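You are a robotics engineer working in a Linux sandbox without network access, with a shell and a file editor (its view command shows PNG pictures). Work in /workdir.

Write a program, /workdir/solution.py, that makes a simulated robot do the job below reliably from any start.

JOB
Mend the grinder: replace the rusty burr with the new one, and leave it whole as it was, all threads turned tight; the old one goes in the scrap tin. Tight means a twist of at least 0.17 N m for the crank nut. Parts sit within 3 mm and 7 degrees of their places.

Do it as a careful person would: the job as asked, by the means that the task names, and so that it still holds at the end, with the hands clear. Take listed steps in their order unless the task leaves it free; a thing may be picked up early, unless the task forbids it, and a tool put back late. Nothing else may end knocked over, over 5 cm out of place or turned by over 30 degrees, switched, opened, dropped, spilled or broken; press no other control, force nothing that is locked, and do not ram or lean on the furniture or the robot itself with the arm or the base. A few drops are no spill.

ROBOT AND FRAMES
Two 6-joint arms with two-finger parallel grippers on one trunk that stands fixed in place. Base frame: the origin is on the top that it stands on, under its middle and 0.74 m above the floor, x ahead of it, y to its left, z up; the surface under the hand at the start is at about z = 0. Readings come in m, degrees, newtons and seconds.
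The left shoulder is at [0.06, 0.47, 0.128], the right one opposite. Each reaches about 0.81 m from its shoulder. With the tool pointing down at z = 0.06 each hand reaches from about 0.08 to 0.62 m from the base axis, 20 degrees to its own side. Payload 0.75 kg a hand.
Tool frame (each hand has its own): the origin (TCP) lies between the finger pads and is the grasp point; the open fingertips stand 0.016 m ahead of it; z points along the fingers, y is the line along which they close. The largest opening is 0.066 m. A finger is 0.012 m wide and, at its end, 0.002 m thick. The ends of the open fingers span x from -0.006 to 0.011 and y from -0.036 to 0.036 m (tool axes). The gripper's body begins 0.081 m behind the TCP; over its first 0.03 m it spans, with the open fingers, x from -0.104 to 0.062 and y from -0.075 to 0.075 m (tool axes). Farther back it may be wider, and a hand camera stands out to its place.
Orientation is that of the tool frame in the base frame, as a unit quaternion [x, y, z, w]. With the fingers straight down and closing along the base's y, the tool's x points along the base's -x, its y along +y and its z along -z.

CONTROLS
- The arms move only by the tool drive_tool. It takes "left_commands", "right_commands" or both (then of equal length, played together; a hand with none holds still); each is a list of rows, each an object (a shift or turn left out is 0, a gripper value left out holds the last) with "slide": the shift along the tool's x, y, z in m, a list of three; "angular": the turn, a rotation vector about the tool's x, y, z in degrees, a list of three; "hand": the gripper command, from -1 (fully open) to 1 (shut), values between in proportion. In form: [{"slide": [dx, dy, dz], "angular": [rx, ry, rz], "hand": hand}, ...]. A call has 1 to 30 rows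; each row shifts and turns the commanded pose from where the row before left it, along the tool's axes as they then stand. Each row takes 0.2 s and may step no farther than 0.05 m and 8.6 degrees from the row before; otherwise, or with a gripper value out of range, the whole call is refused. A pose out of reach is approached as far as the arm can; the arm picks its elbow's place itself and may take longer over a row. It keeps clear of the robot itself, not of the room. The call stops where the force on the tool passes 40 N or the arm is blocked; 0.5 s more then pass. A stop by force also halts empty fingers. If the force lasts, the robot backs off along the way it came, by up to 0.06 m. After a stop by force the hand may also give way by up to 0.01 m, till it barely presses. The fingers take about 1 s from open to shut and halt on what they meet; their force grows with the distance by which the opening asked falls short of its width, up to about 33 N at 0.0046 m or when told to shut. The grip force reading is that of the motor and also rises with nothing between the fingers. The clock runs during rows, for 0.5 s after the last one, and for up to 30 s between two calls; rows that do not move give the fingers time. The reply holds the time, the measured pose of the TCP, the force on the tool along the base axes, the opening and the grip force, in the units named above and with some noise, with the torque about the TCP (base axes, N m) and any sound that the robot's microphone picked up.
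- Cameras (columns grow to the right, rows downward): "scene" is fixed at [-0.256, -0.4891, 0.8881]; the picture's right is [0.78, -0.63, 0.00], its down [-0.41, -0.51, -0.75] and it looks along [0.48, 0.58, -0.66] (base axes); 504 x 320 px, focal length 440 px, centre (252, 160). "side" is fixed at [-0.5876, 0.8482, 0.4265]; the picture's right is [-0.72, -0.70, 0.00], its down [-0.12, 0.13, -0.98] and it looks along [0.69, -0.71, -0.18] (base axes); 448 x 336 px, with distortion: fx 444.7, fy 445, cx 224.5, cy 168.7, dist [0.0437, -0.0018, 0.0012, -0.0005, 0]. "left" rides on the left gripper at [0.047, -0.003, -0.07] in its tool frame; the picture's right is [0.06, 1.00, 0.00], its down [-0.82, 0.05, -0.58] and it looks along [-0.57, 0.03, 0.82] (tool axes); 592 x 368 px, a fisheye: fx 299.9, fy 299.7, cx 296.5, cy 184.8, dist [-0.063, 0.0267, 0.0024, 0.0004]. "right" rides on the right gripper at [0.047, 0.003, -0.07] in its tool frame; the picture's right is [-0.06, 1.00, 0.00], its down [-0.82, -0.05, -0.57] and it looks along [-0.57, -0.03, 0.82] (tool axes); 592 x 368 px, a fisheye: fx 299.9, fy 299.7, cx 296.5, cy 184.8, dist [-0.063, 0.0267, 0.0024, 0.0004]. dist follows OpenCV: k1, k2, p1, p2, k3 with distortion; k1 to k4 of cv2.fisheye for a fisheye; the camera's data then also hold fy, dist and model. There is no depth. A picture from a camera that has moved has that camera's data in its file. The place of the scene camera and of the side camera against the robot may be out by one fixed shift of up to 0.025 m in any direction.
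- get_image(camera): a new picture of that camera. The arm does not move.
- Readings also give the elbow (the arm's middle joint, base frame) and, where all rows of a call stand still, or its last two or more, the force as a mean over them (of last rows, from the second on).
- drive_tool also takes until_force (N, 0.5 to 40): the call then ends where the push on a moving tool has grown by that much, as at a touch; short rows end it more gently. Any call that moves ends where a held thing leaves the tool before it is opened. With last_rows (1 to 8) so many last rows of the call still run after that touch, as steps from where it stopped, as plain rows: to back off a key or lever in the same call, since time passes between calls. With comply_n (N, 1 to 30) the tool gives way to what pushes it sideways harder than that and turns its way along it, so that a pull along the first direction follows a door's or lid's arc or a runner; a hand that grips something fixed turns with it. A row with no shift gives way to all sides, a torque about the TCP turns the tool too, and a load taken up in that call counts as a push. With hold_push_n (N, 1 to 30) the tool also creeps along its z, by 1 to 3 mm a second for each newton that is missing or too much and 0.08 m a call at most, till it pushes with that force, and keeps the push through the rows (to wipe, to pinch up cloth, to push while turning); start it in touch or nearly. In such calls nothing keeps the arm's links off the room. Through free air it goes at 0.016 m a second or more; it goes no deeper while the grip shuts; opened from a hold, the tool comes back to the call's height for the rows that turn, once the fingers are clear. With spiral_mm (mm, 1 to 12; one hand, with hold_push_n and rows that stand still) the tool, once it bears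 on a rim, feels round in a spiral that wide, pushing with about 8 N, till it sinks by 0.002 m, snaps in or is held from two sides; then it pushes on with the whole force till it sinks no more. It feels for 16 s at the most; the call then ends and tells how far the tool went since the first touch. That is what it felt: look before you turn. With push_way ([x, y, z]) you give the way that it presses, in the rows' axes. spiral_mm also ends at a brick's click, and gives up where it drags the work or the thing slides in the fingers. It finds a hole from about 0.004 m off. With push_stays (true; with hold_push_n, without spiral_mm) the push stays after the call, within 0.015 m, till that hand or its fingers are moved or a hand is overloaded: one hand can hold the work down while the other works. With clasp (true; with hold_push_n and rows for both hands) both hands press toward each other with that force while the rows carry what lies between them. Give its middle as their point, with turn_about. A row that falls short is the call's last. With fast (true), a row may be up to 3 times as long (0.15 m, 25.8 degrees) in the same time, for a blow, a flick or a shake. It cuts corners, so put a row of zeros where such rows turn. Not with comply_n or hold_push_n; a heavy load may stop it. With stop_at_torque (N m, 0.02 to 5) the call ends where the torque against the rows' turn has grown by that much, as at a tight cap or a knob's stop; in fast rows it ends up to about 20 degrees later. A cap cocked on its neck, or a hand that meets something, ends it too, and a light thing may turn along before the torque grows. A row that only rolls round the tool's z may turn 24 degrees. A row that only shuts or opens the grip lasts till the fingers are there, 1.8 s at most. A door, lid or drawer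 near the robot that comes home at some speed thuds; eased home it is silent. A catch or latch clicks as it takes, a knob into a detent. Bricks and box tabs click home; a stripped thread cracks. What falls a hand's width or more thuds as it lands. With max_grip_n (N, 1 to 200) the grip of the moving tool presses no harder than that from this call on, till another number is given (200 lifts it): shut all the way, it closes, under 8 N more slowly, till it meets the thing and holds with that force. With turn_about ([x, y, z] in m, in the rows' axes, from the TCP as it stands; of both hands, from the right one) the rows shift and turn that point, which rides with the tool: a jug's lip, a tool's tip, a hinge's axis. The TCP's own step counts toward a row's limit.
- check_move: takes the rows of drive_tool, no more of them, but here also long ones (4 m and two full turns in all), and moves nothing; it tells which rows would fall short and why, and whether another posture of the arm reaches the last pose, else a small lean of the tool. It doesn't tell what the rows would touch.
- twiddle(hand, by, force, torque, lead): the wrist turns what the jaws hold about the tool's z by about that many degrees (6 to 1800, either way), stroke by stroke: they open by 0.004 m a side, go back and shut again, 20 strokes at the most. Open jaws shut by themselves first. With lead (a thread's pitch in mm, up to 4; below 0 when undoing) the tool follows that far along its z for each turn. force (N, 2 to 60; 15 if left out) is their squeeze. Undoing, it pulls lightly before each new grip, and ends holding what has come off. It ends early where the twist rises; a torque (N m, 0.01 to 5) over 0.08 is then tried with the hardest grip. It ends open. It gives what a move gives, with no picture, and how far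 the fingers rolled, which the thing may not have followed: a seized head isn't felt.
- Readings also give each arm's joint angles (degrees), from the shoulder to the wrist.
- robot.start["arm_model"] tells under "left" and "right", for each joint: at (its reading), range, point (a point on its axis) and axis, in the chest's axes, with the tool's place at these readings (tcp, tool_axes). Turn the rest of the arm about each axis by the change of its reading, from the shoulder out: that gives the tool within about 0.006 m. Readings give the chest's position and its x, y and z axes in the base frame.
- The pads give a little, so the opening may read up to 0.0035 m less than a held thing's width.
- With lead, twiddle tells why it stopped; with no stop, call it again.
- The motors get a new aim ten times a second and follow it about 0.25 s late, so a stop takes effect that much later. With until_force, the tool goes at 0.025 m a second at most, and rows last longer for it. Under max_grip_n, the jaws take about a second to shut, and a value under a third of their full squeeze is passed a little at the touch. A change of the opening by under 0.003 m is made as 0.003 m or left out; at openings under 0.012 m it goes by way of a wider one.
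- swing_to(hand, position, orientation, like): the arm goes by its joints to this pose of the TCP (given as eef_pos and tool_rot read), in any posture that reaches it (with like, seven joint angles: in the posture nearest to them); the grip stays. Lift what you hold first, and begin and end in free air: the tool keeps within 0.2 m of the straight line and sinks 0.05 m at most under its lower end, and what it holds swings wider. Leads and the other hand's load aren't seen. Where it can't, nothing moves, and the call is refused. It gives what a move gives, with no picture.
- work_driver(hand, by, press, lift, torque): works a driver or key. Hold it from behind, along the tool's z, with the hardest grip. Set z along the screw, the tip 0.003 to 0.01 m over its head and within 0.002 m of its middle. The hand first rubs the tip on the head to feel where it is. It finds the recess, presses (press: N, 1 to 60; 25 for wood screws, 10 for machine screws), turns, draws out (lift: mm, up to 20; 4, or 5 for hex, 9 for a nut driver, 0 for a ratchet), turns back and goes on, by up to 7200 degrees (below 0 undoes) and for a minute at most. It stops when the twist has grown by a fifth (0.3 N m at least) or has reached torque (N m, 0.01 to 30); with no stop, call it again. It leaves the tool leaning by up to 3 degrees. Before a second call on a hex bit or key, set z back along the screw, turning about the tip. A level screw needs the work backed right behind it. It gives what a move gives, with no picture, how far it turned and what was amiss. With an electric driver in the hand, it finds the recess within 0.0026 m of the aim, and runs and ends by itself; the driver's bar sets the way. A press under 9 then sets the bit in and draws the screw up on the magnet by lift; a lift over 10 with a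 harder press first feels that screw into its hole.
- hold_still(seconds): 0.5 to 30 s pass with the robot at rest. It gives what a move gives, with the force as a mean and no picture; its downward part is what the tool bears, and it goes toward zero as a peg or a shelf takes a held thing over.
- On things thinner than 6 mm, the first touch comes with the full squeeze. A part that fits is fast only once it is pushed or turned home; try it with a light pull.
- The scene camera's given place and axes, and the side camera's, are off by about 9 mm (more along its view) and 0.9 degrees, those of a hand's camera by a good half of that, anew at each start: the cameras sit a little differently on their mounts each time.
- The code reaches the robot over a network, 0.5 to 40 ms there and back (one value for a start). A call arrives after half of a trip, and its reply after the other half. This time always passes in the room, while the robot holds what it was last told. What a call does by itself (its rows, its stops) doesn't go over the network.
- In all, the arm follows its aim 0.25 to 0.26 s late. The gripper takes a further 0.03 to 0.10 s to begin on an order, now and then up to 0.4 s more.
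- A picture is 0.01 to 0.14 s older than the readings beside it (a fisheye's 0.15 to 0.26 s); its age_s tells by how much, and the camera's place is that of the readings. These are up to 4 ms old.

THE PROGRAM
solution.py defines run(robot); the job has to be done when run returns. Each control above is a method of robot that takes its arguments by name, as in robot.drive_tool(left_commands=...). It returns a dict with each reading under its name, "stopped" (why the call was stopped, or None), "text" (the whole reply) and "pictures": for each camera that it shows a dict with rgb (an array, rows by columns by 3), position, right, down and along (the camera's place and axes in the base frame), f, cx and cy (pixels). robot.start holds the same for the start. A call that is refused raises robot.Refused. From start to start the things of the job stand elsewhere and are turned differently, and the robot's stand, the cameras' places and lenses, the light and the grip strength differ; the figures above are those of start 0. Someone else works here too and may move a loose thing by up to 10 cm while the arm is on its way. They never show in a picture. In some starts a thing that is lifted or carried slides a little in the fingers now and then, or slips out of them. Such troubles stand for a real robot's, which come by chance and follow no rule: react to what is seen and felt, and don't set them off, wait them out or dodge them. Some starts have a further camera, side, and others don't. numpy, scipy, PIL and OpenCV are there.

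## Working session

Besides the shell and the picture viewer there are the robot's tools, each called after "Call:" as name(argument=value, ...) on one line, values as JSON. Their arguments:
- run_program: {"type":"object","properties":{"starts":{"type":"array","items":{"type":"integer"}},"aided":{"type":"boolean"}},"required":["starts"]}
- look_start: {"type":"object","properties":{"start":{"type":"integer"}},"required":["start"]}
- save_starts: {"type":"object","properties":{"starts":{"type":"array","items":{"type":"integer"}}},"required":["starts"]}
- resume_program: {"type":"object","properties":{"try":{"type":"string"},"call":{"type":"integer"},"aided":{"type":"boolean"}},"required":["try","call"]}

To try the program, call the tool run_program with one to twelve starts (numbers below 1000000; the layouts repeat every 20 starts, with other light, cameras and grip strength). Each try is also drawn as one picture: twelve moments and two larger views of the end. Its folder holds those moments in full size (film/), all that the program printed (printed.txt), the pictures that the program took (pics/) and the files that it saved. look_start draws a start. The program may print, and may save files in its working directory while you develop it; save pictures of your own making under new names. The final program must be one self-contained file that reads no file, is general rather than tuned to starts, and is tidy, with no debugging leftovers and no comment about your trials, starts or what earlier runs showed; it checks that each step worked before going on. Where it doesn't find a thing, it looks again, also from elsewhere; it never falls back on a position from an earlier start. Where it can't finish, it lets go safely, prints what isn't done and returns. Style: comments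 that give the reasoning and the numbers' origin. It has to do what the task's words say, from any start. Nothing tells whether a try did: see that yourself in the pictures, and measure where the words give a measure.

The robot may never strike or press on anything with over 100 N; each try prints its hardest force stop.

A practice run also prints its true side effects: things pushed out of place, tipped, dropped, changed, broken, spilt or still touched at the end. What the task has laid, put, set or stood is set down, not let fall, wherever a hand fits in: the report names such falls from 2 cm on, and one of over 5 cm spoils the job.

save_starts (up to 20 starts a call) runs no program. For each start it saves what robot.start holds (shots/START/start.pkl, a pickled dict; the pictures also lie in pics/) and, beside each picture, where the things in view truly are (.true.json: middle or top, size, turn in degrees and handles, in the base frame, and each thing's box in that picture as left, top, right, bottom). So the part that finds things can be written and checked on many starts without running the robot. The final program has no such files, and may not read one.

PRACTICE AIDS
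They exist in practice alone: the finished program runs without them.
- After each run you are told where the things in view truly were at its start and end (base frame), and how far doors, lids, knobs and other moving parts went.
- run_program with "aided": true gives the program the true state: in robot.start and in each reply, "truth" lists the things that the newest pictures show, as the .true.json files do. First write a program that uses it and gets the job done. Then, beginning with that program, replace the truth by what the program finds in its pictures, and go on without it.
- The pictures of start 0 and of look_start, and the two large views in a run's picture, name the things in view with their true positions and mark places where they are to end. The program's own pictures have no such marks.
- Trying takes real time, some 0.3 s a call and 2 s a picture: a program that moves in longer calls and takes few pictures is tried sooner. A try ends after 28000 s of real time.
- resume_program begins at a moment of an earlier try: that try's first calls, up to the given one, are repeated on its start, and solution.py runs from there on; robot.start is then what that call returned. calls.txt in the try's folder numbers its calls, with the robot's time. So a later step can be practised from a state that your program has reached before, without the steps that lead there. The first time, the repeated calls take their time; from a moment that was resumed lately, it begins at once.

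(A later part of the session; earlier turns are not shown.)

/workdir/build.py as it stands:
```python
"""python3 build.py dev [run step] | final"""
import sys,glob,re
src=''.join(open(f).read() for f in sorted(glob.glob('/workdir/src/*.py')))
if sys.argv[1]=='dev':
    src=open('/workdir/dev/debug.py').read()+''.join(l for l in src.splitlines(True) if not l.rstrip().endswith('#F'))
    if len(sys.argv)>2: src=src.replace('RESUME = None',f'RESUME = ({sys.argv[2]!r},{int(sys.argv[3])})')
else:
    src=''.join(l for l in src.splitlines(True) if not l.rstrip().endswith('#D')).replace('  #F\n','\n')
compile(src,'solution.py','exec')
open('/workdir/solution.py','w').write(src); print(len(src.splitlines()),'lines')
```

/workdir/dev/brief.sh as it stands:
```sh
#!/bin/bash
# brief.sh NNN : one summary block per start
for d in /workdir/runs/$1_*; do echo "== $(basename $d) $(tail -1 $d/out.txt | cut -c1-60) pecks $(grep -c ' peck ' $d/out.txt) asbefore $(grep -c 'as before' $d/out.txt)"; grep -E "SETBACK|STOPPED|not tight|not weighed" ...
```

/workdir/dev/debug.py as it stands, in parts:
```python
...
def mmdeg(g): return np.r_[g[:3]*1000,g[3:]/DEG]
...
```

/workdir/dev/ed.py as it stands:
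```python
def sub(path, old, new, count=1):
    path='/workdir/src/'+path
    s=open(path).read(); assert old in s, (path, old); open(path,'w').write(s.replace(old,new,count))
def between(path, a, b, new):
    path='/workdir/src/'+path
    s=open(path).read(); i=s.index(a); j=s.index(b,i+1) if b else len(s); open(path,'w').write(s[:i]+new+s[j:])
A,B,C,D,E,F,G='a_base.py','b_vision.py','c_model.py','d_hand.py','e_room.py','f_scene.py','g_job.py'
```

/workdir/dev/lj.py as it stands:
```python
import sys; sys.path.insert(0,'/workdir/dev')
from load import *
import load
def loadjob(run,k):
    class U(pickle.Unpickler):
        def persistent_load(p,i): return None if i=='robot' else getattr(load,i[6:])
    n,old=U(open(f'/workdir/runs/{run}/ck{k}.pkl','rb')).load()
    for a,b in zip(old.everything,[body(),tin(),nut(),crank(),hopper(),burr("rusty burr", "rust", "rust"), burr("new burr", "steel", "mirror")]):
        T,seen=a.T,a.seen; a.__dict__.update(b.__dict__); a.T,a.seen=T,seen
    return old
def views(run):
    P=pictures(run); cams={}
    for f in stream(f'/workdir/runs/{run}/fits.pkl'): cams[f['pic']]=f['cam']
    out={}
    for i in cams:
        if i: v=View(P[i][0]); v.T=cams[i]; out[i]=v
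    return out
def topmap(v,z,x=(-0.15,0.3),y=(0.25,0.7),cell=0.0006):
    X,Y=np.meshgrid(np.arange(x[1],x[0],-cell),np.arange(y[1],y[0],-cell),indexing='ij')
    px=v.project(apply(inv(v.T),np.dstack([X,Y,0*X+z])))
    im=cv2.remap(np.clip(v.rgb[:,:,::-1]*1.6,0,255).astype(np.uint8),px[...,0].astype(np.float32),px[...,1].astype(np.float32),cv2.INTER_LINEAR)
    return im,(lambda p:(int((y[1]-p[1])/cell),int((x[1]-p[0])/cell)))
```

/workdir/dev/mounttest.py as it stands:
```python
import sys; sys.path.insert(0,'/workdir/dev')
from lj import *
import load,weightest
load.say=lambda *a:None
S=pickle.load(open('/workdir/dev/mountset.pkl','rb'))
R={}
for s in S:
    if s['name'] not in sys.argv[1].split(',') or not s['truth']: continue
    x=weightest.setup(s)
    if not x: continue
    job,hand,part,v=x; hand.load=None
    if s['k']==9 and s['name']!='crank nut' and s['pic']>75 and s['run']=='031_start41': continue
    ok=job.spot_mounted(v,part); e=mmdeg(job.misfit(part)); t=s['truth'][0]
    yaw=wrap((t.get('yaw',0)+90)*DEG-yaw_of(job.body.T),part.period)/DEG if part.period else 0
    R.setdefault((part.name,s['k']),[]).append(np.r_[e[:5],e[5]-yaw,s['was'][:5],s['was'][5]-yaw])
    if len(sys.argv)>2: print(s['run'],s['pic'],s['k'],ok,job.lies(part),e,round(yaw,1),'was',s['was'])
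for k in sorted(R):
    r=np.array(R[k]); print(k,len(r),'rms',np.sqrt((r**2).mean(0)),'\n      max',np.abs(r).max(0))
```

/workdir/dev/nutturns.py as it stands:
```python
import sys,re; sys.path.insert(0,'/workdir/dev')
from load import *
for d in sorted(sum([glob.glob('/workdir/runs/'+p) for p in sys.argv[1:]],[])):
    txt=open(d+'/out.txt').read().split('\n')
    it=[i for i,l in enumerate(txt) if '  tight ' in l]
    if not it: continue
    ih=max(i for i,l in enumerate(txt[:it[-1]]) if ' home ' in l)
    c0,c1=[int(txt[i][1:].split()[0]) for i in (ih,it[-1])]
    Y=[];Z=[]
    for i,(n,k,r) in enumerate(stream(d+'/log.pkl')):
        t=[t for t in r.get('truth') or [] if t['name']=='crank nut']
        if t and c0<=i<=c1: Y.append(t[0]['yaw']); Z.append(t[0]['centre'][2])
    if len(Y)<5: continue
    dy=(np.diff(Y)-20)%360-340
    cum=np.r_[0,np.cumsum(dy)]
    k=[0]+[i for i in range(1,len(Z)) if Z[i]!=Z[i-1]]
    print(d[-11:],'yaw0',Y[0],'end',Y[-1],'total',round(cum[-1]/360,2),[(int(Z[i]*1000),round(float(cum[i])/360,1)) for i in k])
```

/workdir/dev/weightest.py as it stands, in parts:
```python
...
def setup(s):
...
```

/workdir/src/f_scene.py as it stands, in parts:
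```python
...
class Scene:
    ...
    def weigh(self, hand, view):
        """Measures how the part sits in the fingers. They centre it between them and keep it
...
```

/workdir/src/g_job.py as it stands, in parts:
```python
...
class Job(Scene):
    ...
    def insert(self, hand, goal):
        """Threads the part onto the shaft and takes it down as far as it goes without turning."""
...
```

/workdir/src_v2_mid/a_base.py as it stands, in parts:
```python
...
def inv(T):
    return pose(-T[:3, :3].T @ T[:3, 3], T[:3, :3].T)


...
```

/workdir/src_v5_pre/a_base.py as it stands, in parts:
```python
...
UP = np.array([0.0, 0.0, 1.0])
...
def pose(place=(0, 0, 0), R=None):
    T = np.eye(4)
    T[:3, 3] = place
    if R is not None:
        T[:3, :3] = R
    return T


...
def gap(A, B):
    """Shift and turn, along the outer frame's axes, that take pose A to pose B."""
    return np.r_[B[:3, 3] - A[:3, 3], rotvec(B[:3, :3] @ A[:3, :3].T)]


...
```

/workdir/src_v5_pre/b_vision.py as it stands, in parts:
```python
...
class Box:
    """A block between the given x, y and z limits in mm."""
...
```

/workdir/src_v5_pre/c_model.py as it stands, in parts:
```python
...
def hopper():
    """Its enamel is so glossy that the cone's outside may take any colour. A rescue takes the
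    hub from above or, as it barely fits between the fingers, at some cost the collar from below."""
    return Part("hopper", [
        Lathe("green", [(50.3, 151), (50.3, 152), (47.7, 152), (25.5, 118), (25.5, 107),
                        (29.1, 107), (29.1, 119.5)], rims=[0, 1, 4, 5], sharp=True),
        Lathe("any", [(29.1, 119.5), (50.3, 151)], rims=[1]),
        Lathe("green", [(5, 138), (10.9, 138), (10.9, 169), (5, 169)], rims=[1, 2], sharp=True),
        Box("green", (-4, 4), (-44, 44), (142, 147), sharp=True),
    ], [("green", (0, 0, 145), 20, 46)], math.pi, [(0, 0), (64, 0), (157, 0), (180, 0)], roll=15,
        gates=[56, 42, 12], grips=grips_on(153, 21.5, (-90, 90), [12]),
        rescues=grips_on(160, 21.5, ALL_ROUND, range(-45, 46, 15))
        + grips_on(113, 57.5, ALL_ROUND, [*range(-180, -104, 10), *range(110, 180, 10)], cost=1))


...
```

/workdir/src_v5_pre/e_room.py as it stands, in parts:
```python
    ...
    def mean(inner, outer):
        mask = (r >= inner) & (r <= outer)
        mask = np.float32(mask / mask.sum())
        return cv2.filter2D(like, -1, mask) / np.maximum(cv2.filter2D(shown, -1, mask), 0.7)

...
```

View /workdir/v/a.png

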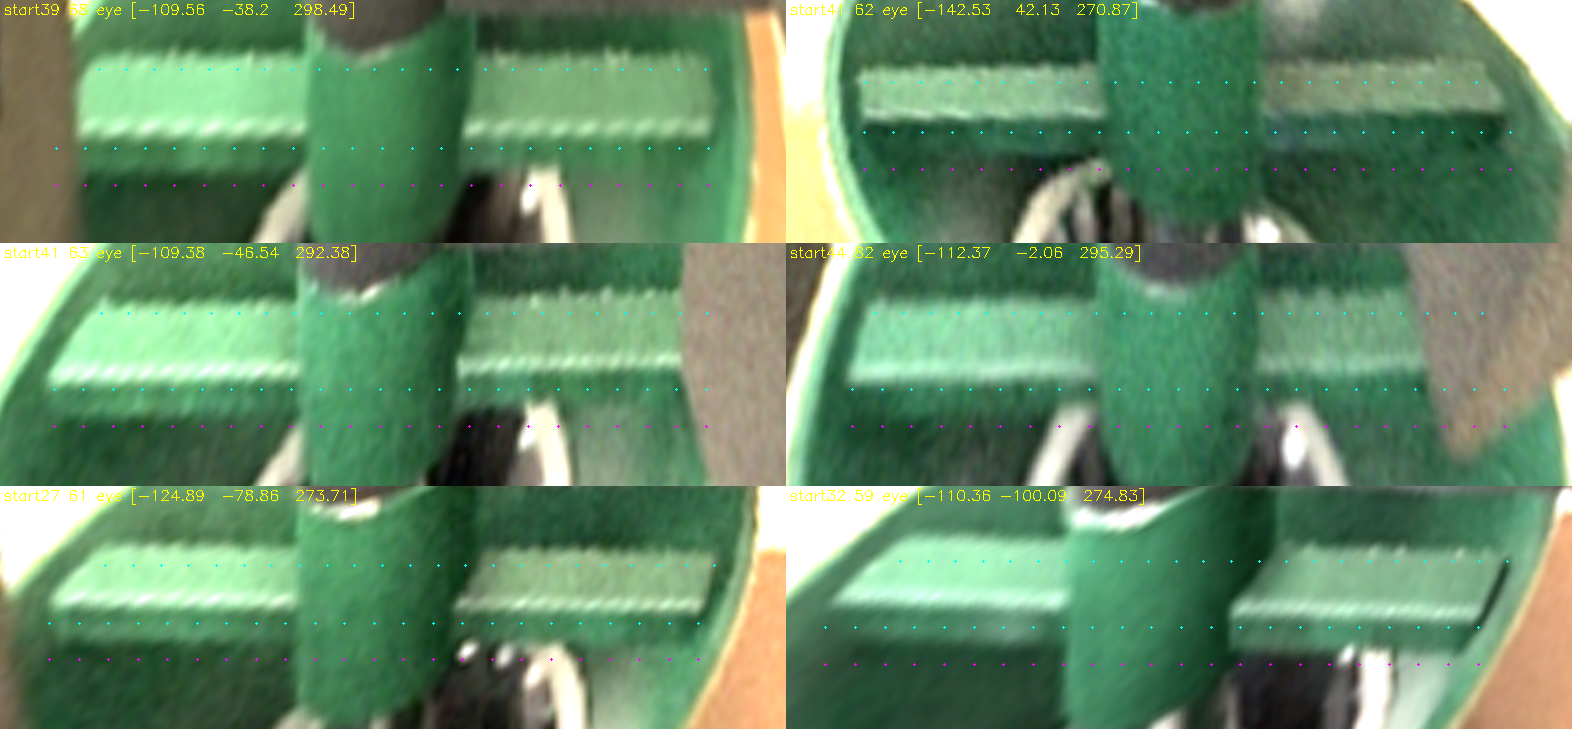

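```bash
cd /workdir && python3 - <<'E'
import sys; sys.path.insert(0,'dev')
from ed import *
sub(C,'Box("green", (-4, 4), (-44, 44), (142, 147), sharp=True)','Box("green", (-4, 4), (-44, 44), (144, 149), sharp=True)')
E
OMP_NUM_THREADS=1 python3 dev/mounttest.py "hopper" v | grep -E " 9 True|^\(|max" | cut -c1-110
cat > /tmp/hw.py <<'E'
import sys; sys.path.insert(0,'/workdir/dev')
from weightest import *
R=[]
for s in S:
    if s['name']!='hopper' or s['share']<0.5: continue
    x=setup(s)
    if not x: continue
    job,hand,part,v=x; ref=s['cam']@s['T']; hand.held=inv(hand.T)@s['cam']@s['guess']; hand.clearest=0
    ok=job.weigh(hand,v); a=pose(part.foot*UP)
    R.append(np.r_[mmdeg(gap(inv(hand.T)@ref@a,hand.held@a)),s['share'],hand.clearest])
R=np.array(R); print(len(R),R.mean(0),R.std(0))
E
OMP_NUM_THREADS=1 python3 /tmp/hw.py
```

```text
031_start39 68 9 True seat [ 1.43  0.67 -0.42  0.31 -0.62 -0.68] -0.9 was [ 2.26  2.82  1.33  2.81 -1.72  1.02
031_start40 59 9 True seat [ 0.02 -0.15  0.49  0.27  0.28  0.4 ] 0.3 was [ 0.06  0.14  0.76  0.51  0.27 -0.97]
031_start41 62 9 True seat [ 0.19 -0.1   0.47 -0.19  0.83 -2.03] -2.6 was [ 0.67  0.09 -0.23  0.22  0.58 -7.51
031_start41 63 9 True seat [-0.08  0.25  0.59  0.28  0.84 -1.64] -2.6 was [-1.39 -1.77  3.04 -1.99  2.06 -3.43
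031_start41 64 9 True seat [ 0.36  0.51  0.74  0.19 -0.26 -2.1 ] -2.6 was [ 0.28  0.52  0.68  0.28 -0.36 -6.37
031_start42 59 9 True seat [ 0.37  0.07  0.03  0.05 -1.07 -0.42] -0.1 was [ 0.69  0.56 -0.46  0.61 -1.55  1.31
031_start43 66 9 True seat [ 0.6   0.94 -0.02  0.64  0.04  0.32] -0.2 was [ 0.66  0.79 -0.24  0.35  0.17 -1.01
031_start44 82 9 True seat [ 1.28  0.21 -0.06 -0.72 -0.82 -0.6 ] -0.9 was [ 2.69 -1.31  1.38 -2.54 -2.41 -1.89
031_start45 59 9 True seat [ 0.7  -0.31  0.37 -0.1   0.1   0.02] -0.1 was [ 0.71 -0.29  0.36 -0.27  0.12 -2.23
031_start46 65 9 True seat [ 0.2  -0.16  0.34 -0.4   0.12 -0.27] 0.2 was [ 0.17 -0.23  0.31 -0.3   0.28 -0.34]
031_start47 68 9 True seat [ 0.93  0.87 -0.34  0.07 -0.53 -0.32] -0.2 was [-0.32 -0.1   1.5  -0.56  0.78 -0.86
031_start48 66 9 True seat [ 0.98 -0.06 -0.26 -0.37 -0.49  1.41] 2.3 was [ 0.38  1.52  0.93  1.32 -0.24  0.45]
031_start49 59 9 True seat [ 0.54  0.21 -0.09  0.34  0.1  -1.1 ] -2.1 was [ 0.51  0.17 -0.07 -0.07  0.34 -2.82
031_start50 83 9 True seat [ 1.16  0.36 -0.44  0.09 -1.02 -0.89] -1.4 was [ 0.59  0.17  0.12 -0.19 -0.15  0.42
030_start26 77 9 True seat [0.33 0.37 0.37 0.04 0.26 0.32] -0.0 was [ 0.43  0.25  0.24 -0.27  0.55 -0.41]
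030_start27 61 9 True seat [-0.28 -0.28  1.01 -0.44  0.38 -0.62] 0.2 was [-1.96 -1.61  3.03 -1.45  2.46 -1.6 ]
030_start27 63 9 True seat [ 0.93 -0.39 -0.15 -0.24 -0.31 -0.33] 0.2 was [ 3.41 -0.04  1.12  0.5  -2.98  0.22]
030_start31 65 9 True seat [ 1.01 -0.25 -0.25 -0.06 -0.27  1.16] 0.1 was [ 1.18 -0.52 -0.36 -0.24 -0.28 -0.04]
030_start32 59 9 True seat [-0.76  0.01  1.03 -0.31  0.51 -0.88] 0.6 was [-2.11 -2.09  3.22 -1.94  1.99 -2.25]
030_start32 60 9 True seat [-0.86  0.3   1.1  -0.28  0.54 -0.85] 0.6 was [-2.3  -2.21  3.84 -2.69  1.37 -3.19]
030_start32 61 9 True seat [ 0.83  0.44 -0.32  0.23 -0.72 -0.27] 0.6 was [ 2.1  -0.92  1.41 -1.24 -2.38 -1.28]
030_start37 59 9 True seat [ 1.53  0.87 -0.53  0.06 -1.03 -0.75] -0.6 was [ 2.99  2.93  0.74  2.45 -2.57  0.85
030_start38 66 9 True seat [ 2.21 -2.02 -1.86 -1.2  -1.34 -0.06] 0.1 was [ 2.48 -2.18 -1.79 -1.36 -1.51 -0.96]
('hopper', 3) 3 rms [1.11 0.89 0.88 0.93 0.49 0.42 0.83 0.74 0.59 0.77 0.25 0.42] 
      max [1.81 1.19 1.07 1.34 0.72 0.48 1.28 1.09 0.82 1.21 0.35 0.54]
('hopper', 6) 18 rms [0.51 1.36 0.56 0.9  0.61 0.56 0.49 1.35 0.56 0.92 0.21 0.58] 
      max [0.77 1.95 0.86 1.33 1.6  1.37 0.75 1.87 0.93 1.24 0.38 1.38]
('hopper', 9) 23 rms [0.92 0.6  0.64 0.4  0.65 0.72 1.66 1.37 1.6  1.39 1.51 2.  ] 
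      max [2.21 2.02 1.86 1.2  1.34 1.49 3.41 2.93 3.84 2.81 2.98 4.86]
74 [-0.06 -0.02  0.08  0.01 -0.11 -0.    0.81  0.81] [0.07 0.09 0.1  0.18 0.14 0.21 0.05 0.05]
```

```bash
cd /workdir && python3 build.py dev && cp -r src src_v5
```

```text
2102 lines
```

Call:
run_program(starts=[44,50,52,57,58,59,53,55,56,54], aided=true)

```text
start 44: the program ran to its end; ended at 1072 s after 693 calls; force stops 0; side effects: none; picture: runs/033_start44/film.png
truly, at the start (base frame, m): new burr middle [0.196, 0.165, 0.011], turned -137.0 degrees; grinder hopper middle [0.245, 0.0, 0.138], turned -90.0 degrees; grinder crank middle [0.245, -0.042, 0.189], turned -90.0 degrees; crank nut middle [0.245, 0.0, 0.188], turned -90.0 degrees; rusty burr middle [0.245, 0.0, 0.108], turned -90.0 degrees; scrap tin top [0.132, -0.24, 0.004], turned -128.0 degrees; grinder drawer middle [0.227, 0.0, 0.028], slid to 0.0 (shut 0.0, open 0.065); scrap tin middle [0.132, -0.24, 0.013], turned -128.0 degrees; leaflet middle [0.551, 0.066, 0.133], turned -92.0 degrees
truly, at the end (base frame, m): new burr middle [0.246, -0.001, 0.108], turned -90.0 degrees; grinder hopper middle [0.246, 0.0, 0.138], turned -90.0 degrees; grinder crank middle [0.245, -0.042, 0.189], turned -91.0 degrees; crank nut middle [0.245, 0.0, 0.189], turned -23.0 degrees; rusty burr middle [0.129, -0.238, 0.015], turned -120.0 degrees; scrap tin top [0.132, -0.24, 0.004], turned -128.0 degrees; scrap tin middle [0.132, -0.24, 0.013], turned -128.0 degrees
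truly, parts that move: grinder drawer slides from 0 (shut) to 65 (open) mm: 0 at the start, 0 to 0 on the way, 0 at the end
Trying again: the crank slipped out of the fingers.
Trying again: the left hand has no clear way to [0.47 0.17 0.07].
Trying again: the left hand has no clear way to [0.47 0.17 0.07].

start 50: the program ran to its end; ended at 854 s after 542 calls; force stops 0; side effects: none; picture: runs/033_start50/film.png
truly, at the start (base frame, m): new burr middle [0.238, 0.152, 0.011], turned -138.0 degrees; grinder hopper middle [0.245, 0.0, 0.138], turned -90.0 degrees; grinder crank middle [0.245, -0.042, 0.189], turned -90.0 degrees; crank nut middle [0.245, 0.0, 0.188], turned -90.0 degrees; rusty burr middle [0.245, 0.0, 0.108], turned -90.0 degrees; scrap tin top [0.344, -0.18, 0.004], turned -114.0 degrees; grinder drawer middle [0.227, 0.0, 0.028], slid to 0.0 (shut 0.0, open 0.065); scrap tin middle [0.344, -0.18, 0.013], turned -114.0 degrees; leaflet middle [0.609, 0.132, 0.133], turned -92.0 degrees
truly, at the end (base frame, m): new burr middle [0.245, 0.0, 0.108], turned -90.0 degrees; grinder hopper middle [0.245, 0.0, 0.138], turned -90.0 degrees; grinder crank middle [0.245, -0.042, 0.189], turned -91.0 degrees; crank nut middle [0.245, 0.0, 0.189], turned -36.0 degrees; rusty burr middle [0.344, -0.179, 0.015], turned -120.0 degrees; scrap tin top [0.344, -0.18, 0.004], turned -114.0 degrees; scrap tin middle [0.344, -0.18, 0.013], turned -114.0 degrees
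truly, parts that move: grinder drawer slides from 0 (shut) to 65 (open) mm: 0 at the start, 0 to 0 on the way, 0 at the end

start 52: the program ran to its end; ended at 881 s after 573 calls; force stops 0; side effects: none; picture: runs/033_start52/film.png
truly, at the start (base frame, m): new burr middle [0.205, 0.163, 0.011], turned -80.0 degrees; grinder hopper middle [0.295, 0.0, 0.138], turned -90.0 degrees; grinder crank middle [0.295, -0.042, 0.189], turned -90.0 degrees; crank nut middle [0.295, 0.0, 0.188], turned -90.0 degrees; rusty burr middle [0.295, 0.0, 0.108], turned -90.0 degrees; scrap tin top [0.24, -0.174, 0.004], turned -77.0 degrees; scrap tin middle [0.24, -0.174, 0.013], turned -77.0 degrees
truly, at the end (base frame, m): new burr middle [0.296, -0.001, 0.108], turned -90.0 degrees; grinder hopper middle [0.295, 0.0, 0.138], turned -91.0 degrees; grinder crank middle [0.294, -0.042, 0.189], turned -91.0 degrees; crank nut middle [0.295, 0.0, 0.189], turned -60.0 degrees; rusty burr middle [0.241, -0.174, 0.015], turned -119.0 degrees; scrap tin top [0.24, -0.174, 0.004], turned -77.0 degrees; scrap tin middle [0.24, -0.174, 0.013], turned -77.0 degrees
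truly, parts that move: grinder drawer slides from 0 (shut) to 65 (open) mm: 0 at the start, 0 to 0 on the way, 0 at the end

start 57: the program ran to its end; ended at 1133 s after 865 calls; force stops 0; side effects: none; picture: runs/033_start57/film.png
truly, at the start (base frame, m): new burr middle [0.239, 0.185, 0.011], turned -93.0 degrees; grinder hopper middle [0.295, -0.05, 0.138], turned -90.0 degrees; grinder crank middle [0.295, -0.092, 0.189], turned -90.0 degrees; crank nut middle [0.295, -0.05, 0.188], turned -90.0 degrees; rusty burr middle [0.295, -0.05, 0.108], turned -90.0 degrees; scrap tin top [0.252, -0.255, 0.004], turned -81.0 degrees; grinder drawer middle [0.277, -0.05, 0.028], slid to 0.0 (shut 0.0, open 0.065); scrap tin middle [0.252, -0.255, 0.013], turned -81.0 degrees; leaflet middle [0.589, -0.028, 0.133], turned -103.0 degrees
truly, at the end (base frame, m): new burr middle [0.296, -0.05, 0.108], turned -90.0 degrees; grinder hopper middle [0.296, -0.05, 0.138], turned -90.0 degrees; grinder crank middle [0.295, -0.092, 0.189], turned -90.0 degrees; crank nut middle [0.295, -0.05, 0.189], turned -36.0 degrees; rusty burr middle [0.255, -0.255, 0.015], turned -121.0 degrees; scrap tin top [0.252, -0.255, 0.004], turned -81.0 degrees; scrap tin middle [0.252, -0.255, 0.013], turned -81.0 degrees
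truly, parts that move: grinder drawer slides from 0 (shut) to 65 (open) mm: 0 at the start, 0 to 0 on the way, 0 at the end
Trying again: the hopper does not lie as it did.
Trying again: the crank does not go on.
Trying again: the crank does not go on.

start 58: the program ran to its end; ended at 928 s after 616 calls; force stops 0; side effects: none; picture: runs/033_start58/film.png
truly, at the start (base frame, m): new burr middle [0.099, 0.261, 0.011], turned -103.0 degrees; grinder hopper middle [0.295, 0.15, 0.138], turned -90.0 degrees; grinder crank middle [0.295, 0.108, 0.189], turned -90.0 degrees; crank nut middle [0.295, 0.15, 0.188], turned -90.0 degrees; rusty burr middle [0.295, 0.15, 0.108], turned -90.0 degrees; scrap tin top [0.347, -0.196, 0.004], turned -122.0 degrees; grinder drawer middle [0.277, 0.15, 0.028], slid to 0.0 (shut 0.0, open 0.065); leaflet middle [0.509, 0.141, 0.133], turned -102.0 degrees; scrap tin middle [0.347, -0.196, 0.013], turned -122.0 degrees
truly, at the end (base frame, m): new burr middle [0.295, 0.149, 0.108], turned -90.0 degrees; grinder hopper middle [0.295, 0.149, 0.138], turned -88.0 degrees; grinder crank middle [0.295, 0.108, 0.189], turned -91.0 degrees; crank nut middle [0.295, 0.15, 0.189], turned -17.0 degrees; rusty burr middle [0.345, -0.195, 0.015], turned 180.0 degrees; scrap tin top [0.347, -0.195, 0.004], turned -122.0 degrees; scrap tin middle [0.347, -0.195, 0.013], turned -122.0 degrees; grinder drawer middle [0.277, 0.15, 0.028], slid to 0.0 (shut 0.0, open 0.065)
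truly, parts that move: grinder drawer slides from 0 (shut) to 65 (open) mm: 0 at the start, 0 to 0 on the way, 0 at the end

start 59: the program ran to its end; ended at 871 s after 588 calls; force stops 0; side effects: none; picture: runs/033_start59/film.png
truly, at the start (base frame, m): new burr middle [0.34, 0.164, 0.011], turned 141.0 degrees; grinder hopper middle [0.245, 0.0, 0.138], turned -90.0 degrees; grinder crank middle [0.245, -0.042, 0.189], turned -90.0 degrees; crank nut middle [0.245, 0.0, 0.188], turned -90.0 degrees; rusty burr middle [0.245, 0.0, 0.108], turned -90.0 degrees; scrap tin top [0.262, -0.285, 0.004], turned -72.0 degrees; grinder drawer middle [0.227, 0.0, 0.028], slid to 0.0 (shut 0.0, open 0.065); scrap tin middle [0.262, -0.285, 0.013], turned -72.0 degrees; leaflet middle [0.551, 0.006, 0.133], turned -72.0 degrees
truly, at the end (base frame, m): new burr middle [0.245, -0.001, 0.108], turned 90.0 degrees; grinder hopper middle [0.246, 0.0, 0.138], turned -90.0 degrees; grinder crank middle [0.245, -0.042, 0.189], turned -91.0 degrees; crank nut middle [0.245, 0.0, 0.189], turned 0.0 degrees; rusty burr middle [0.263, -0.286, 0.015], turned -119.0 degrees; scrap tin top [0.262, -0.285, 0.004], turned -72.0 degrees; scrap tin middle [0.262, -0.285, 0.013], turned -72.0 degrees
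truly, parts that move: grinder drawer slides from 0 (shut) to 65 (open) mm: 0 at the start, 0 to 0 on the way, 0 at the end
Trying again: the new burr does not lie as it did.

start 53: the program ran to its end; ended at 1087 s after 672 calls; force stops 0; side effects: none; picture: runs/033_start53/film.png
truly, at the start (base frame, m): new burr middle [0.354, 0.114, 0.011], turned 16.0 degrees; grinder hopper middle [0.245, 0.0, 0.138], turned -90.0 degrees; grinder crank middle [0.245, -0.042, 0.189], turned -90.0 degrees; crank nut middle [0.245, 0.0, 0.188], turned -90.0 degrees; rusty burr middle [0.245, 0.0, 0.108], turned -90.0 degrees; scrap tin top [0.298, -0.256, 0.004], turned -54.0 degrees; scrap tin middle [0.298, -0.256, 0.013], turned -54.0 degrees; grinder drawer middle [0.227, 0.0, 0.028], slid to 0.0 (shut 0.0, open 0.065); leaflet middle [0.587, -0.075, 0.133], turned -93.0 degrees
truly, at the end (base frame, m): new burr middle [0.245, 0.0, 0.108], turned -91.0 degrees; grinder hopper middle [0.245, 0.0, 0.138], turned -90.0 degrees; grinder crank middle [0.245, -0.042, 0.189], turned -90.0 degrees; crank nut middle [0.245, 0.0, 0.189], turned -4.0 degrees; rusty burr middle [0.299, -0.256, 0.015], turned -150.0 degrees; scrap tin top [0.298, -0.256, 0.004], turned -54.0 degrees; scrap tin middle [0.298, -0.256, 0.013], turned -54.0 degrees
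truly, parts that move: grinder drawer slides from 0 (shut) to 65 (open) mm: 0 at the start, 0 to 0 on the way, 0 at the end
Trying again: the new burr does not lie as it did.
Trying again: the new burr does not go on.
Trying again: the hopper slipped out of the fingers.
Trying again: the crank nut does not lie as it did.

start 55: the program ran to its end; ended at 964 s after 623 calls; force stops 2, the hardest at 43 N; side effects: none; picture: runs/033_start55/film.png
truly, at the start (base frame, m): new burr middle [0.309, 0.208, 0.011], turned -171.0 degrees; grinder hopper middle [0.295, 0.05, 0.138], turned -90.0 degrees; grinder crank middle [0.295, 0.008, 0.189], turned -90.0 degrees; crank nut middle [0.295, 0.05, 0.188], turned -90.0 degrees; rusty burr middle [0.295, 0.05, 0.108], turned -90.0 degrees; scrap tin top [0.288, -0.215, 0.004], turned -114.0 degrees; grinder drawer middle [0.277, 0.05, 0.028], slid to 0.0 (shut 0.0, open 0.065); leaflet middle [0.563, 0.08, 0.133], turned -80.0 degrees; scrap tin middle [0.288, -0.215, 0.013], turned -114.0 degrees
truly, at the end (base frame, m): new burr middle [0.295, 0.05, 0.108], turned -91.0 degrees; grinder hopper middle [0.294, 0.05, 0.138], turned -87.0 degrees; grinder crank middle [0.295, 0.008, 0.189], turned -90.0 degrees; crank nut middle [0.295, 0.05, 0.189], turned 26.0 degrees; rusty burr middle [0.291, -0.216, 0.015], turned -120.0 degrees; scrap tin top [0.288, -0.215, 0.004], turned -114.0 degrees; scrap tin middle [0.288, -0.215, 0.013], turned -114.0 degrees
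truly, parts that move: grinder drawer slides from 0 (shut) to 65 (open) mm: 0 at the start, 0 to 0 on the way, 0 at the end
Trying again: the fingers did not close on the rusty burr.
Trying again: the hopper does not lie as it did.
Trying again: the left arm stopped in row 1 (left hand): the force on the tool passed its limit at 43 N (the readings are from after the stop); the commanded pose is now the measured one.
Trying again: the left arm stopped in row 1 (left hand): the force on the tool passed its limit at 42 N (the readings are from after the stop); the commanded pose is now the measured one.

start 56: the program ran to its end; ended at 914 s after 591 calls; force stops 0; side effects: none; picture: runs/033_start56/film.png
truly, at the start (base frame, m): new burr middle [0.063, 0.24, 0.011], turned -167.0 degrees; grinder hopper middle [0.295, 0.05, 0.138], turned -90.0 degrees; grinder crank middle [0.295, 0.008, 0.189], turned -90.0 degrees; crank nut middle [0.295, 0.05, 0.188], turned -90.0 degrees; rusty burr middle [0.295, 0.05, 0.108], turned -90.0 degrees; scrap tin top [0.238, -0.222, 0.004], turned -111.0 degrees; scrap tin middle [0.238, -0.222, 0.013], turned -111.0 degrees
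truly, at the end (base frame, m): new burr middle [0.295, 0.049, 0.108], turned -91.0 degrees; grinder hopper middle [0.295, 0.05, 0.138], turned -90.0 degrees; grinder crank middle [0.294, 0.008, 0.189], turned -91.0 degrees; crank nut middle [0.295, 0.05, 0.188], turned -26.0 degrees; rusty burr middle [0.234, -0.221, 0.015], turned -120.0 degrees; scrap tin top [0.238, -0.222, 0.004], turned -111.0 degrees; scrap tin middle [0.238, -0.222, 0.013], turned -111.0 degrees
truly, parts that move: grinder drawer slides from 0 (shut) to 65 (open) mm: 0 at the start, 0 to 0 on the way, 0 at the end
Trying again: the crank does not lie as it did.

start 54: the program ran to its end; ended at 879 s after 589 calls; force stops 0; side effects: none; picture: runs/033_start54/film.png
truly, at the start (base frame, m): new burr middle [0.19, 0.18, 0.011], turned -51.0 degrees; grinder hopper middle [0.295, 0.05, 0.138], turned -90.0 degrees; grinder crank middle [0.295, 0.008, 0.189], turned -90.0 degrees; crank nut middle [0.295, 0.05, 0.188], turned -90.0 degrees; rusty burr middle [0.295, 0.05, 0.108], turned -90.0 degrees; scrap tin top [0.23, -0.226, 0.004], turned -70.0 degrees; grinder drawer middle [0.277, 0.05, 0.028], slid to 0.0 (shut 0.0, open 0.065); scrap tin middle [0.23, -0.226, 0.013], turned -70.0 degrees
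truly, at the end (base frame, m): new burr middle [0.295, 0.05, 0.108], turned -90.0 degrees; grinder hopper middle [0.295, 0.05, 0.138], turned -92.0 degrees; grinder crank middle [0.294, 0.008, 0.189], turned -91.0 degrees; crank nut middle [0.295, 0.05, 0.189], turned -17.0 degrees; rusty burr middle [0.227, -0.225, 0.015], turned -121.0 degrees; scrap tin top [0.23, -0.226, 0.004], turned -70.0 degrees; scrap tin middle [0.23, -0.226, 0.013], turned -70.0 degrees
truly, parts that move: grinder drawer slides from 0 (shut) to 65 (open) mm: 0 at the start, 0 to 0 on the way, 0 at the end
Trying again: the new burr does not go on.
```

```bash
cd /workdir && dev/brief.sh 033; python3 dev/nutturns.py '033*'; grep -h " pull " runs/033*/out.txt | cut -c1-90
```

```text
== 033_start44 [693 p77 1072s] END 0 1072.0 pecks 5 asbefore 0
[142 p20 290s] SETBACK the crank slipped out of the fingers
[372 p47 593s] SETBACK the left hand has no clear way to [0.47 0.17 0.07]
[379 p48 601s] SETBACK the left hand has no clear way to [0.47 0.17 0.07]
[643 p70 1006s]   not tight 0.1 [0.   0.14 0.22 0.18 0.17 0.16 0.12 0.13 0.13 0.05 0.04] 0.0231
[658 p70 1022s]   not tight 0.1 [ 0.    0.17  0.12  0.14 -0.02  0.04  0.04  0.13  0.18  0.25  0.19] 0.0231
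== 033_start50 [542 p63 854s] END 0 853.6 pecks 2 asbefore 1
== 033_start52 [573 p62 881s] END 0 880.8 pecks 2 asbefore 2
[543 p57 844s]   not tight 0.08 [0.   0.13 0.17 0.23 0.21 0.17 0.18 0.12 0.11 0.02 0.05] 0.0235
== 033_start53 [672 p80 1087s] END 0 1087.1 pecks 1 asbefore 2
[258 p37 454s] SETBACK the new burr does not lie as it did
[317 p42 526s] SETBACK the new burr does not go on
[383 p49 600s] SETBACK the hopper slipped out of the fingers
[550 p70 856s] SETBACK the crank nut does not lie as it did
== 033_start54 [589 p64 879s] END 0 878.9 pecks 2 asbefore 0
[319 p39 496s] SETBACK the new burr does not go on
== 033_start55 [623 p71 964s] END 0 964.5 pecks 0 asbefore 0
[220 p31 382s] SETBACK the fingers did not close on the rusty burr
[315 p45 526s] SETBACK the hopper does not lie as it did
[460 p60 698s] SETBACK the left arm stopped in row 1 (left hand): the force on the tool passed its limit at 43 N (the readings are from after the stop
[477 p62 716s] SETBACK the left arm stopped in row 1 (left hand): the force on the tool passed its limit at 42 N (the readings are from after the stop
[578 p66 909s]   not tight 0.1 [0.   0.16 0.2  0.21 0.25 0.2  0.15 0.12 0.09 0.05 0.04] 0.0236
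[593 p66 925s]   not tight 0.1 [0.   0.24 0.21 0.18 0.13 0.09 0.09 0.09 0.16 0.24 0.25] 0.0232
== 033_start56 [591 p69 914s] END 0 914.5 pecks 3 asbefore 0
[396 p53 613s] SETBACK the crank does not lie as it did
== 033_start57 [865 p75 1133s] END 0 1132.8 pecks 19 asbefore 0
[299 p42 494s] SETBACK the hopper does not lie as it did
[552 p53 733s] SETBACK the crank does not go on
[558 p54 738s]   not weighed
[624 p55 791s] SETBACK the crank does not go on
== 033_start58 [616 p69 928s] END 0 927.8 pecks 3 asbefore 0
== 033_start59 [588 p64 871s] END 0 871.4 pecks 3 asbefore 1
[246 p36 404s] SETBACK the new burr does not lie as it did
[560 p59 835s]   not tight 0.12 [0.   0.11 0.09 0.05 0.14 0.2  0.16 0.23 0.21 0.21 0.22] 0.0232
033_start44 yaw0 -21.0 end -23.0 total -6.01 [(194, 0.0), (193, -1.1), (192, -2.2), (191, -3.1), (190, -4.6), (189, -5.5)]
033_start50 yaw0 -34.0 end -36.0 total -6.01 [(194, 0.0), (193, -1.1), (192, -2.2), (191, -3.1), (190, -4.6), (189, -5.5)]
033_start52 yaw0 -59.0 end -60.0 total -6.0 [(194, 0.0), (193, -1.2), (192, -2.1), (191, -3.6), (190, -4.5), (189, -5.4)]
033_start53 yaw0 -1.0 end -4.0 total -6.01 [(194, 0.0), (193, -1.1), (192, -2.2), (191, -3.1), (190, -4.6), (189, -5.5)]
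033_start54 yaw0 -15.0 end -17.0 total -6.01 [(194, 0.0), (193, -1.1), (192, -2.2), (191, -3.1), (190, -4.6), (189, -5.5)]
033_start55 yaw0 27.0 end 26.0 total -6.0 [(194, 0.0), (193, -1.0), (192, -2.2), (191, -3.1), (190, -4.6), (189, -5.5)]
033_start56 yaw0 -15.0 end -26.0 total -6.03 [(194, 0.0), (193, -1.1), (192, -2.2), (191, -3.1), (190, -4.6), (189, -5.5)]
033_start57 yaw0 -34.0 end -36.0 total -6.01 [(194, 0.0), (193, -1.1), (192, -2.2), (191, -3.1), (190, -4.6), (189, -5.5)]
033_start58 yaw0 -15.0 end -17.0 total -6.01 [(194, 0.0), (193, -1.1), (192, -2.2), (191, -3.1), (190, -4.6), (189, -5.5)]
033_start59 yaw0 3.0 end 0.0 total -6.01 [(194, 0.0), (193, -1.2), (192, -2.0), (191, -3.1), (190, -4.0), (189, -5.6)]
[92 p13 221s]   pull 8.508150134109076 [ -4.7 -11.8  -5.2]
[96 p13 216s]   pull 10.240967497849807 [ -4.9 -11.5  -5.5]
[96 p13 215s]   pull 12.757205125638272 [ -6.5 -12.1  -5.8]
[102 p13 233s]   pull 4.693114765317557 [ -5.  -12.   -7.5]
[95 p13 214s]   pull 10.048978120614589 [-3.9  8.9 -5.3]
[104 p13 223s]   pull 6.578466068745209 [-4.9  9.6 -5.1]
[107 p17 250s]   pull 9.478500174498667 [-5.9  8.8 -5.8]
[96 p13 220s]   pull 6.693375805088802 [ -5.4 -10.7  -4.7]
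[92 p13 194s]   pull 6.383032086229868 [-1.   2.1 -4.6]
[94 p13 207s]   pull 9.663477000101617 [-4.7 12.  -5.7]
```

```bash
cd /workdir && awk '/===== put the crank back/{p=1} /===== screw/{p=0} p' runs/033_start57/out.txt | grep -v "creep" | cut -c1-200 | head -80
```

```text
[369 p48 572s] ===== put the crank back
[369 p48 572s] checkpoint 7 call 369
[372 p49 578s]     known crank 0.95 95
[372 p49 578s]   note crank at [  70.6 -217.9   19.6] yaw 27.6 tilt 0.0 | truth@372 [  67. -221.   20.] yaw 27.0 tilt 0
[372 p49 578s] plan crank seat right 0.18 turn 90 lean 12 seat 0
[376 p50 583s]     known crank 0.98 101
[376 p50 583s]   note crank at [  70.  -218.    19.3] yaw 27.7 tilt 0.0 | truth@376 [  67. -221.   20.] yaw 27.0 tilt 0
[379 p51 586s]     known crank 0.95 84
[379 p51 586s]   note crank at [  69.3 -218.1   20.6] yaw 27.7 tilt 0.0 | truth@379 [  67. -221.   20.] yaw 27.0 tilt 0
[383 p51 591s]   at grip [-0.29  0.02  0.84 -0.08 -0.14  0.19]
[387 p52 594s]   weigh crank [-0.08  0.   -0.27 -0.06 -2.49 -0.7 ] 0.94 78
[395 p53 609s]   calibrate right [ 0.61  0.81 -0.06  0.32  0.08 -1.24] 0.9 100
[395 p53 609s]   weigh crank [ 0.58  0.12 -1.09  0.12  4.07 -0.15] 0.71 60
[395 p53 609s]   over gate [-0.64  1.25 40.58 -3.94 -0.4   0.23] at [297.7 -88.1 232.6] yaw 0.8 tilt 4.0 | truth@395 [295. -90. 230.] yaw 0.0 tilt 2
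[415 p53 625s]     peck 1.2 0.0 0.0
[426 p53 633s]     peck -0.5999999999999998 1.0392304845413263 0.0
[436 p53 641s]     peck -0.6000000000000004 -1.039230484541326 0.0
[447 p53 650s]     peck 0.6000000000000001 1.0392304845413263 2.0
[456 p53 657s]     peck -1.2 1.4695761589768236e-16 -2.0
[468 p53 667s]     peck 0.6000000000000001 -1.0392304845413263 2.0
[480 p53 676s]     peck 1.9918584287042087 1.1499999999999997 0.0
[488 p53 683s]     peck -1.9918584287042087 1.1499999999999997 0.0
[498 p53 690s]     peck -4.225031457058368e-16 -2.3 0.0
[508 p53 699s]     peck 1.408343819019456e-16 2.3 4.0
[523 p53 710s]     peck -1.9918584287042087 -1.1500000000000001 -4.0
[541 p53 724s]     peck 1.9918584287042085 -1.150000000000001 4.0
[552 p53 733s] SETBACK the crank does not go on
[558 p54 738s]   not weighed
[561 p55 741s]   calibrate right [ 0.16 -0.24 -0.54 -0.32 -0.1  -1.27] 0.92 114
[561 p55 741s]   weigh crank [ 0.73  0.77 -0.09  0.35  9.42 -9.34] 0.6 57
[561 p55 741s]   over gate [-0.42  0.28 40.72 -9.08 -2.83  9.17] at [304.4 -88.4 236.5] yaw 9.8 tilt 9.5 | truth@561 [307. -95. 226.] yaw 14.0 tilt 4
[585 p55 760s]     peck 1.2 0.0 0.0
[597 p55 769s]     peck -0.5999999999999998 1.0392304845413263 0.0
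[607 p55 777s]     peck -0.6000000000000004 -1.039230484541326 0.0
[618 p55 786s]     peck 0.6000000000000001 1.0392304845413263 2.0
[624 p55 791s] SETBACK the crank does not go on
[627 p56 793s]   weigh crank [  0.21  -0.28   1.23   0.15 -11.57  -3.95] 0.85 84
[631 p57 805s]   weigh crank [ 0.4  -0.05 -0.33  0.27 -2.59 -0.88] 0.98 92
[644 p57 815s]   down [ 0.18  0.85  2.99 -0.48 -0.33 -0.  ] [ 0.8  6.3 10.2]
[650 p58 823s]     known crank 0.97 91
[650 p58 823s]   note crank at [151.8  59.7  22.6] yaw 3.6 tilt 0.0 | truth@650 [151.  57.  20.] yaw 3.0 tilt 0
[650 p58 823s] plan crank seat right 2.61 turn 90 lean 12 seat 0
[654 p59 830s]     known crank 0.99 103
[654 p59 830s]   note crank at [151.1  60.1  22. ] yaw 3.5 tilt 0.0 | truth@654 [151.  57.  20.] yaw 3.0 tilt 0
[657 p60 833s]     known crank 0.9 78
[657 p60 833s]   note crank at [150.9  60.7  22.8] yaw 3.6 tilt 0.0 | truth@657 [151.  57.  20.] yaw 3.0 tilt 0
[661 p60 837s]   at grip [ 0.19 -0.55 -0.44 -0.02 -0.03  0.02]
[666 p61 842s]   weigh crank [-0.08 -0.05 -0.05  0.01 -1.8   0.51] 0.99 80
[673 p62 854s]   calibrate right [-0.1   0.28  0.52 -0.12  0.11 -0.79] 0.92 104
[673 p62 854s]   weigh crank [ 0.6   0.15 -1.    0.1   2.61  0.34] 0.65 55
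[673 p62 854s]   over gate [-0.59 -1.37 41.92 -2.49 -0.15 -0.23] at [297.5 -90.7 232.8] yaw 0.4 tilt 2.5 | truth@673 [296. -93. 231.] yaw 0.0 tilt 1
[693 p62 870s]     peck 1.2 0.0 0.0
[702 p62 877s]     peck -0.5999999999999998 1.0392304845413263 0.0
[716 p62 888s]     peck -0.6000000000000004 -1.039230484541326 0.0
[737 p62 904s]   home [-0.83  0.43  0.86  0.82 -0.61  0.06] at [296.8 -90.1 189.2] yaw 0.7 tilt 1.0 | truth@737 [295. -92. 188.] yaw 0.0 tilt 2
[743 p63 913s]   calibrate right [ 0.6   0.11  0.09 -0.23  0.17  0.35] 0.81 287
[743 p63 913s]   mounted crank [-0.56  0.55  0.62  6.17  1.13  2.83] 0.82 at [300.2 -90.7 184.9] yaw 3.4 tilt 6.3 | truth@743 [295. -93. 187.] yaw 0.0 tilt 4
[746 p64 920s]   calibrate right [-0.28  0.35 -1.29 -0.1  -0.17 -0.25] 0.74 200
[746 p64 920s]   mounted crank [-0.45  0.26  0.17  3.59  0.89 -0.52] 0.81 at [297.7 -90.4 186.5] yaw 0.1 tilt 3.7 | truth@746 [295. -93. 187.] yaw 0.0 tilt 4
```

```bash
cd /workdir && awk '/===== put the crank back/{p=1} /===== screw/{p=0} p' runs/033_start55/out.txt | cut -c1-200 | head -90
```

```text
[384 p51 602s] ===== put the crank back
[384 p51 602s] checkpoint 7 call 384
[388 p52 613s]     known crank 0.96 101
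[388 p52 613s]   note crank at [ 149.  -138.9   19.8] yaw 8.6 tilt 0.0 | truth@388 [ 145. -140.   20.] yaw 8.0 tilt 0
[388 p52 613s] plan crank seat left 0.17 turn -90 lean 12 seat 0
[394 p53 629s]     known crank 0.98 141
[394 p53 629s]   note crank at [ 149.4 -140.4   20.7] yaw 8.4 tilt 0.0 | truth@394 [ 145. -140.   20.] yaw 8.0 tilt 0
[397 p54 631s]     known crank 1.0 172
[397 p54 631s]   note crank at [ 149.5 -140.2   21.1] yaw 8.5 tilt 0.0 | truth@397 [ 145. -140.   20.] yaw 8.0 tilt 0
[401 p54 636s]   at grip [ 0.19  0.17 -0.44  0.11 -0.12 -0.13]
[406 p55 640s]   weigh crank [-0.09 -0.07 -0.06  0.26 -0.39 -1.32] 0.99 166
[410 p56 651s]   calibrate left [ 0.34 -1.61 -0.33 -0.91 -0.07  0.35] 0.88 123
[410 p56 651s]   weigh crank [ 0.1  -0.07 -0.02 -0.18  2.83 -0.85] 0.96 156
[410 p56 651s]   over gate [ 0.42 -0.71 40.64  2.8  -0.49  1.13] at [299.6   8.2 227.6] yaw 1.2 tilt 2.8 | truth@410 [297.   7. 228.] yaw 1.0 tilt 3
[413 p56 654s]     creep [ 0.42 -0.4  32.6  -0.39  0.13 -0.05] 0.0 [ 5.9 -9.6  2.7]
[414 p56 654s]     creep [ 0.3  -0.04 30.51 -0.32  0.13 -0.02] 0.0 [ 5.6 -9.5  3. ]
[415 p56 655s]     creep [ 0.73 -0.16 29.05 -0.34  0.12  0.09] 0.0 [ 4.9 -8.7  2. ]
[416 p56 656s]     creep [ 0.01  0.15 28.63 -0.24  0.28  0.03] 0.6 [ 2.8 -4.7  0.3]
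[417 p56 657s]     creep [-0.48 -0.16 26.43 -0.36  0.4  -0.09] 0.0 [ 3.6 -8.1  2.5]
[418 p56 658s]     creep [-0.16 -0.4  25.85 -0.54  0.31 -0.3 ] 0.0 [ 3.7 -5.4  0.7]
[419 p56 658s]     creep [-0.16 -0.56 24.74 -0.53  0.29 -0.29] 0.0 [ 5.3 -8.6  2.8]
[420 p56 659s]     creep [-0.7  -0.17 21.48 -0.42  0.4  -0.2 ] 0.0 [ 5.8 -9.8  2.8]
[422 p56 661s]     creep [-0.21 -0.32 18.53 -0.12  0.43 -0.11] 1.4 [ 2.3 -0.8  3.3]
[423 p56 662s]     creep [ 0.22 -0.63 16.15 -0.21  0.36 -0.03] 0.0 [ 2.1 -1.6  2.7]
[424 p56 662s]     creep [ 0.11 -0.02 13.12 -0.06  0.41  0.03] 0.0 [ 1.8 -2.   1.3]
[425 p56 663s]     creep [ 0.19 -0.18 12.71 -0.1   0.39  0.04] 0.6 [ 1.2 -0.2  1.1]
[426 p56 664s]     creep [-0.12 -0.02 10.49 -0.03  0.41  0.06] 0.0 [ 1.1 -1.6  3.9]
[427 p56 664s]     creep [-0.16  0.1   7.79  0.01  0.39  0.16] 0.0 [ 0.6 -0.8  3.2]
[428 p56 665s]     creep [-0.43  0.56  3.13  0.14  0.42  0.12] 0.0 [ 2.1 -3.1  1.6]
[429 p56 666s]     creep [-0.12  0.38  3.13  0.08  0.26 -0.23] 1.0 [0.1 0.  1.2]
[430 p56 667s]     creep [-0.2   0.03  1.11 -0.    0.22 -0.2 ] 0.0 [ 1.7 -1.6  3. ]
[431 p56 668s]     creep [-0.31 -0.    0.4  -0.01  0.22 -0.19] 0.0 [-0.9  0.6  2.9]
[432 p56 668s]     creep [-0.46  0.12 -0.31  0.    0.22 -0.18] 0.0 [ 0.4 -1.   4.3]
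[433 p56 669s]     creep [-0.49  0.17 -0.65 -0.03  0.2  -0.16] 1.7 [ 1.3 -1.8  7.4]
[434 p56 670s]     creep [-0.56  0.26 -0.7  -0.42  0.07 -0.04] 3.6 [ 1.6 -1.  10.5]
[435 p56 670s]     creep [-0.56  0.26 -0.68 -0.46  0.04 -0.03] 5.6 [-0.4  1.4  9.9]
[436 p56 671s]     creep [-0.51  0.23 -0.7  -0.67 -0.13  0.01] 7.6 [ 0.9  1.3 11.1]
[436 p56 671s]   home [-0.51  0.23 -0.7  -0.67 -0.13  0.01] at [297.8   9.2 188.8] yaw 0.1 tilt 0.7 | truth@436 [295.   8. 189.] yaw 0.0 tilt 0
[442 p57 678s]   calibrate left [-0.59  0.2  -0.74 -0.03 -0.1  -0.13] 0.88 234
[442 p57 678s]   mounted crank [-0.19  0.32  0.76  4.08 -0.5   0.14] 0.94 at [298.1   7.9 186.7] yaw 0.2 tilt 4.1 | truth@442 [295.   7. 187.] yaw 0.0 tilt 4
```

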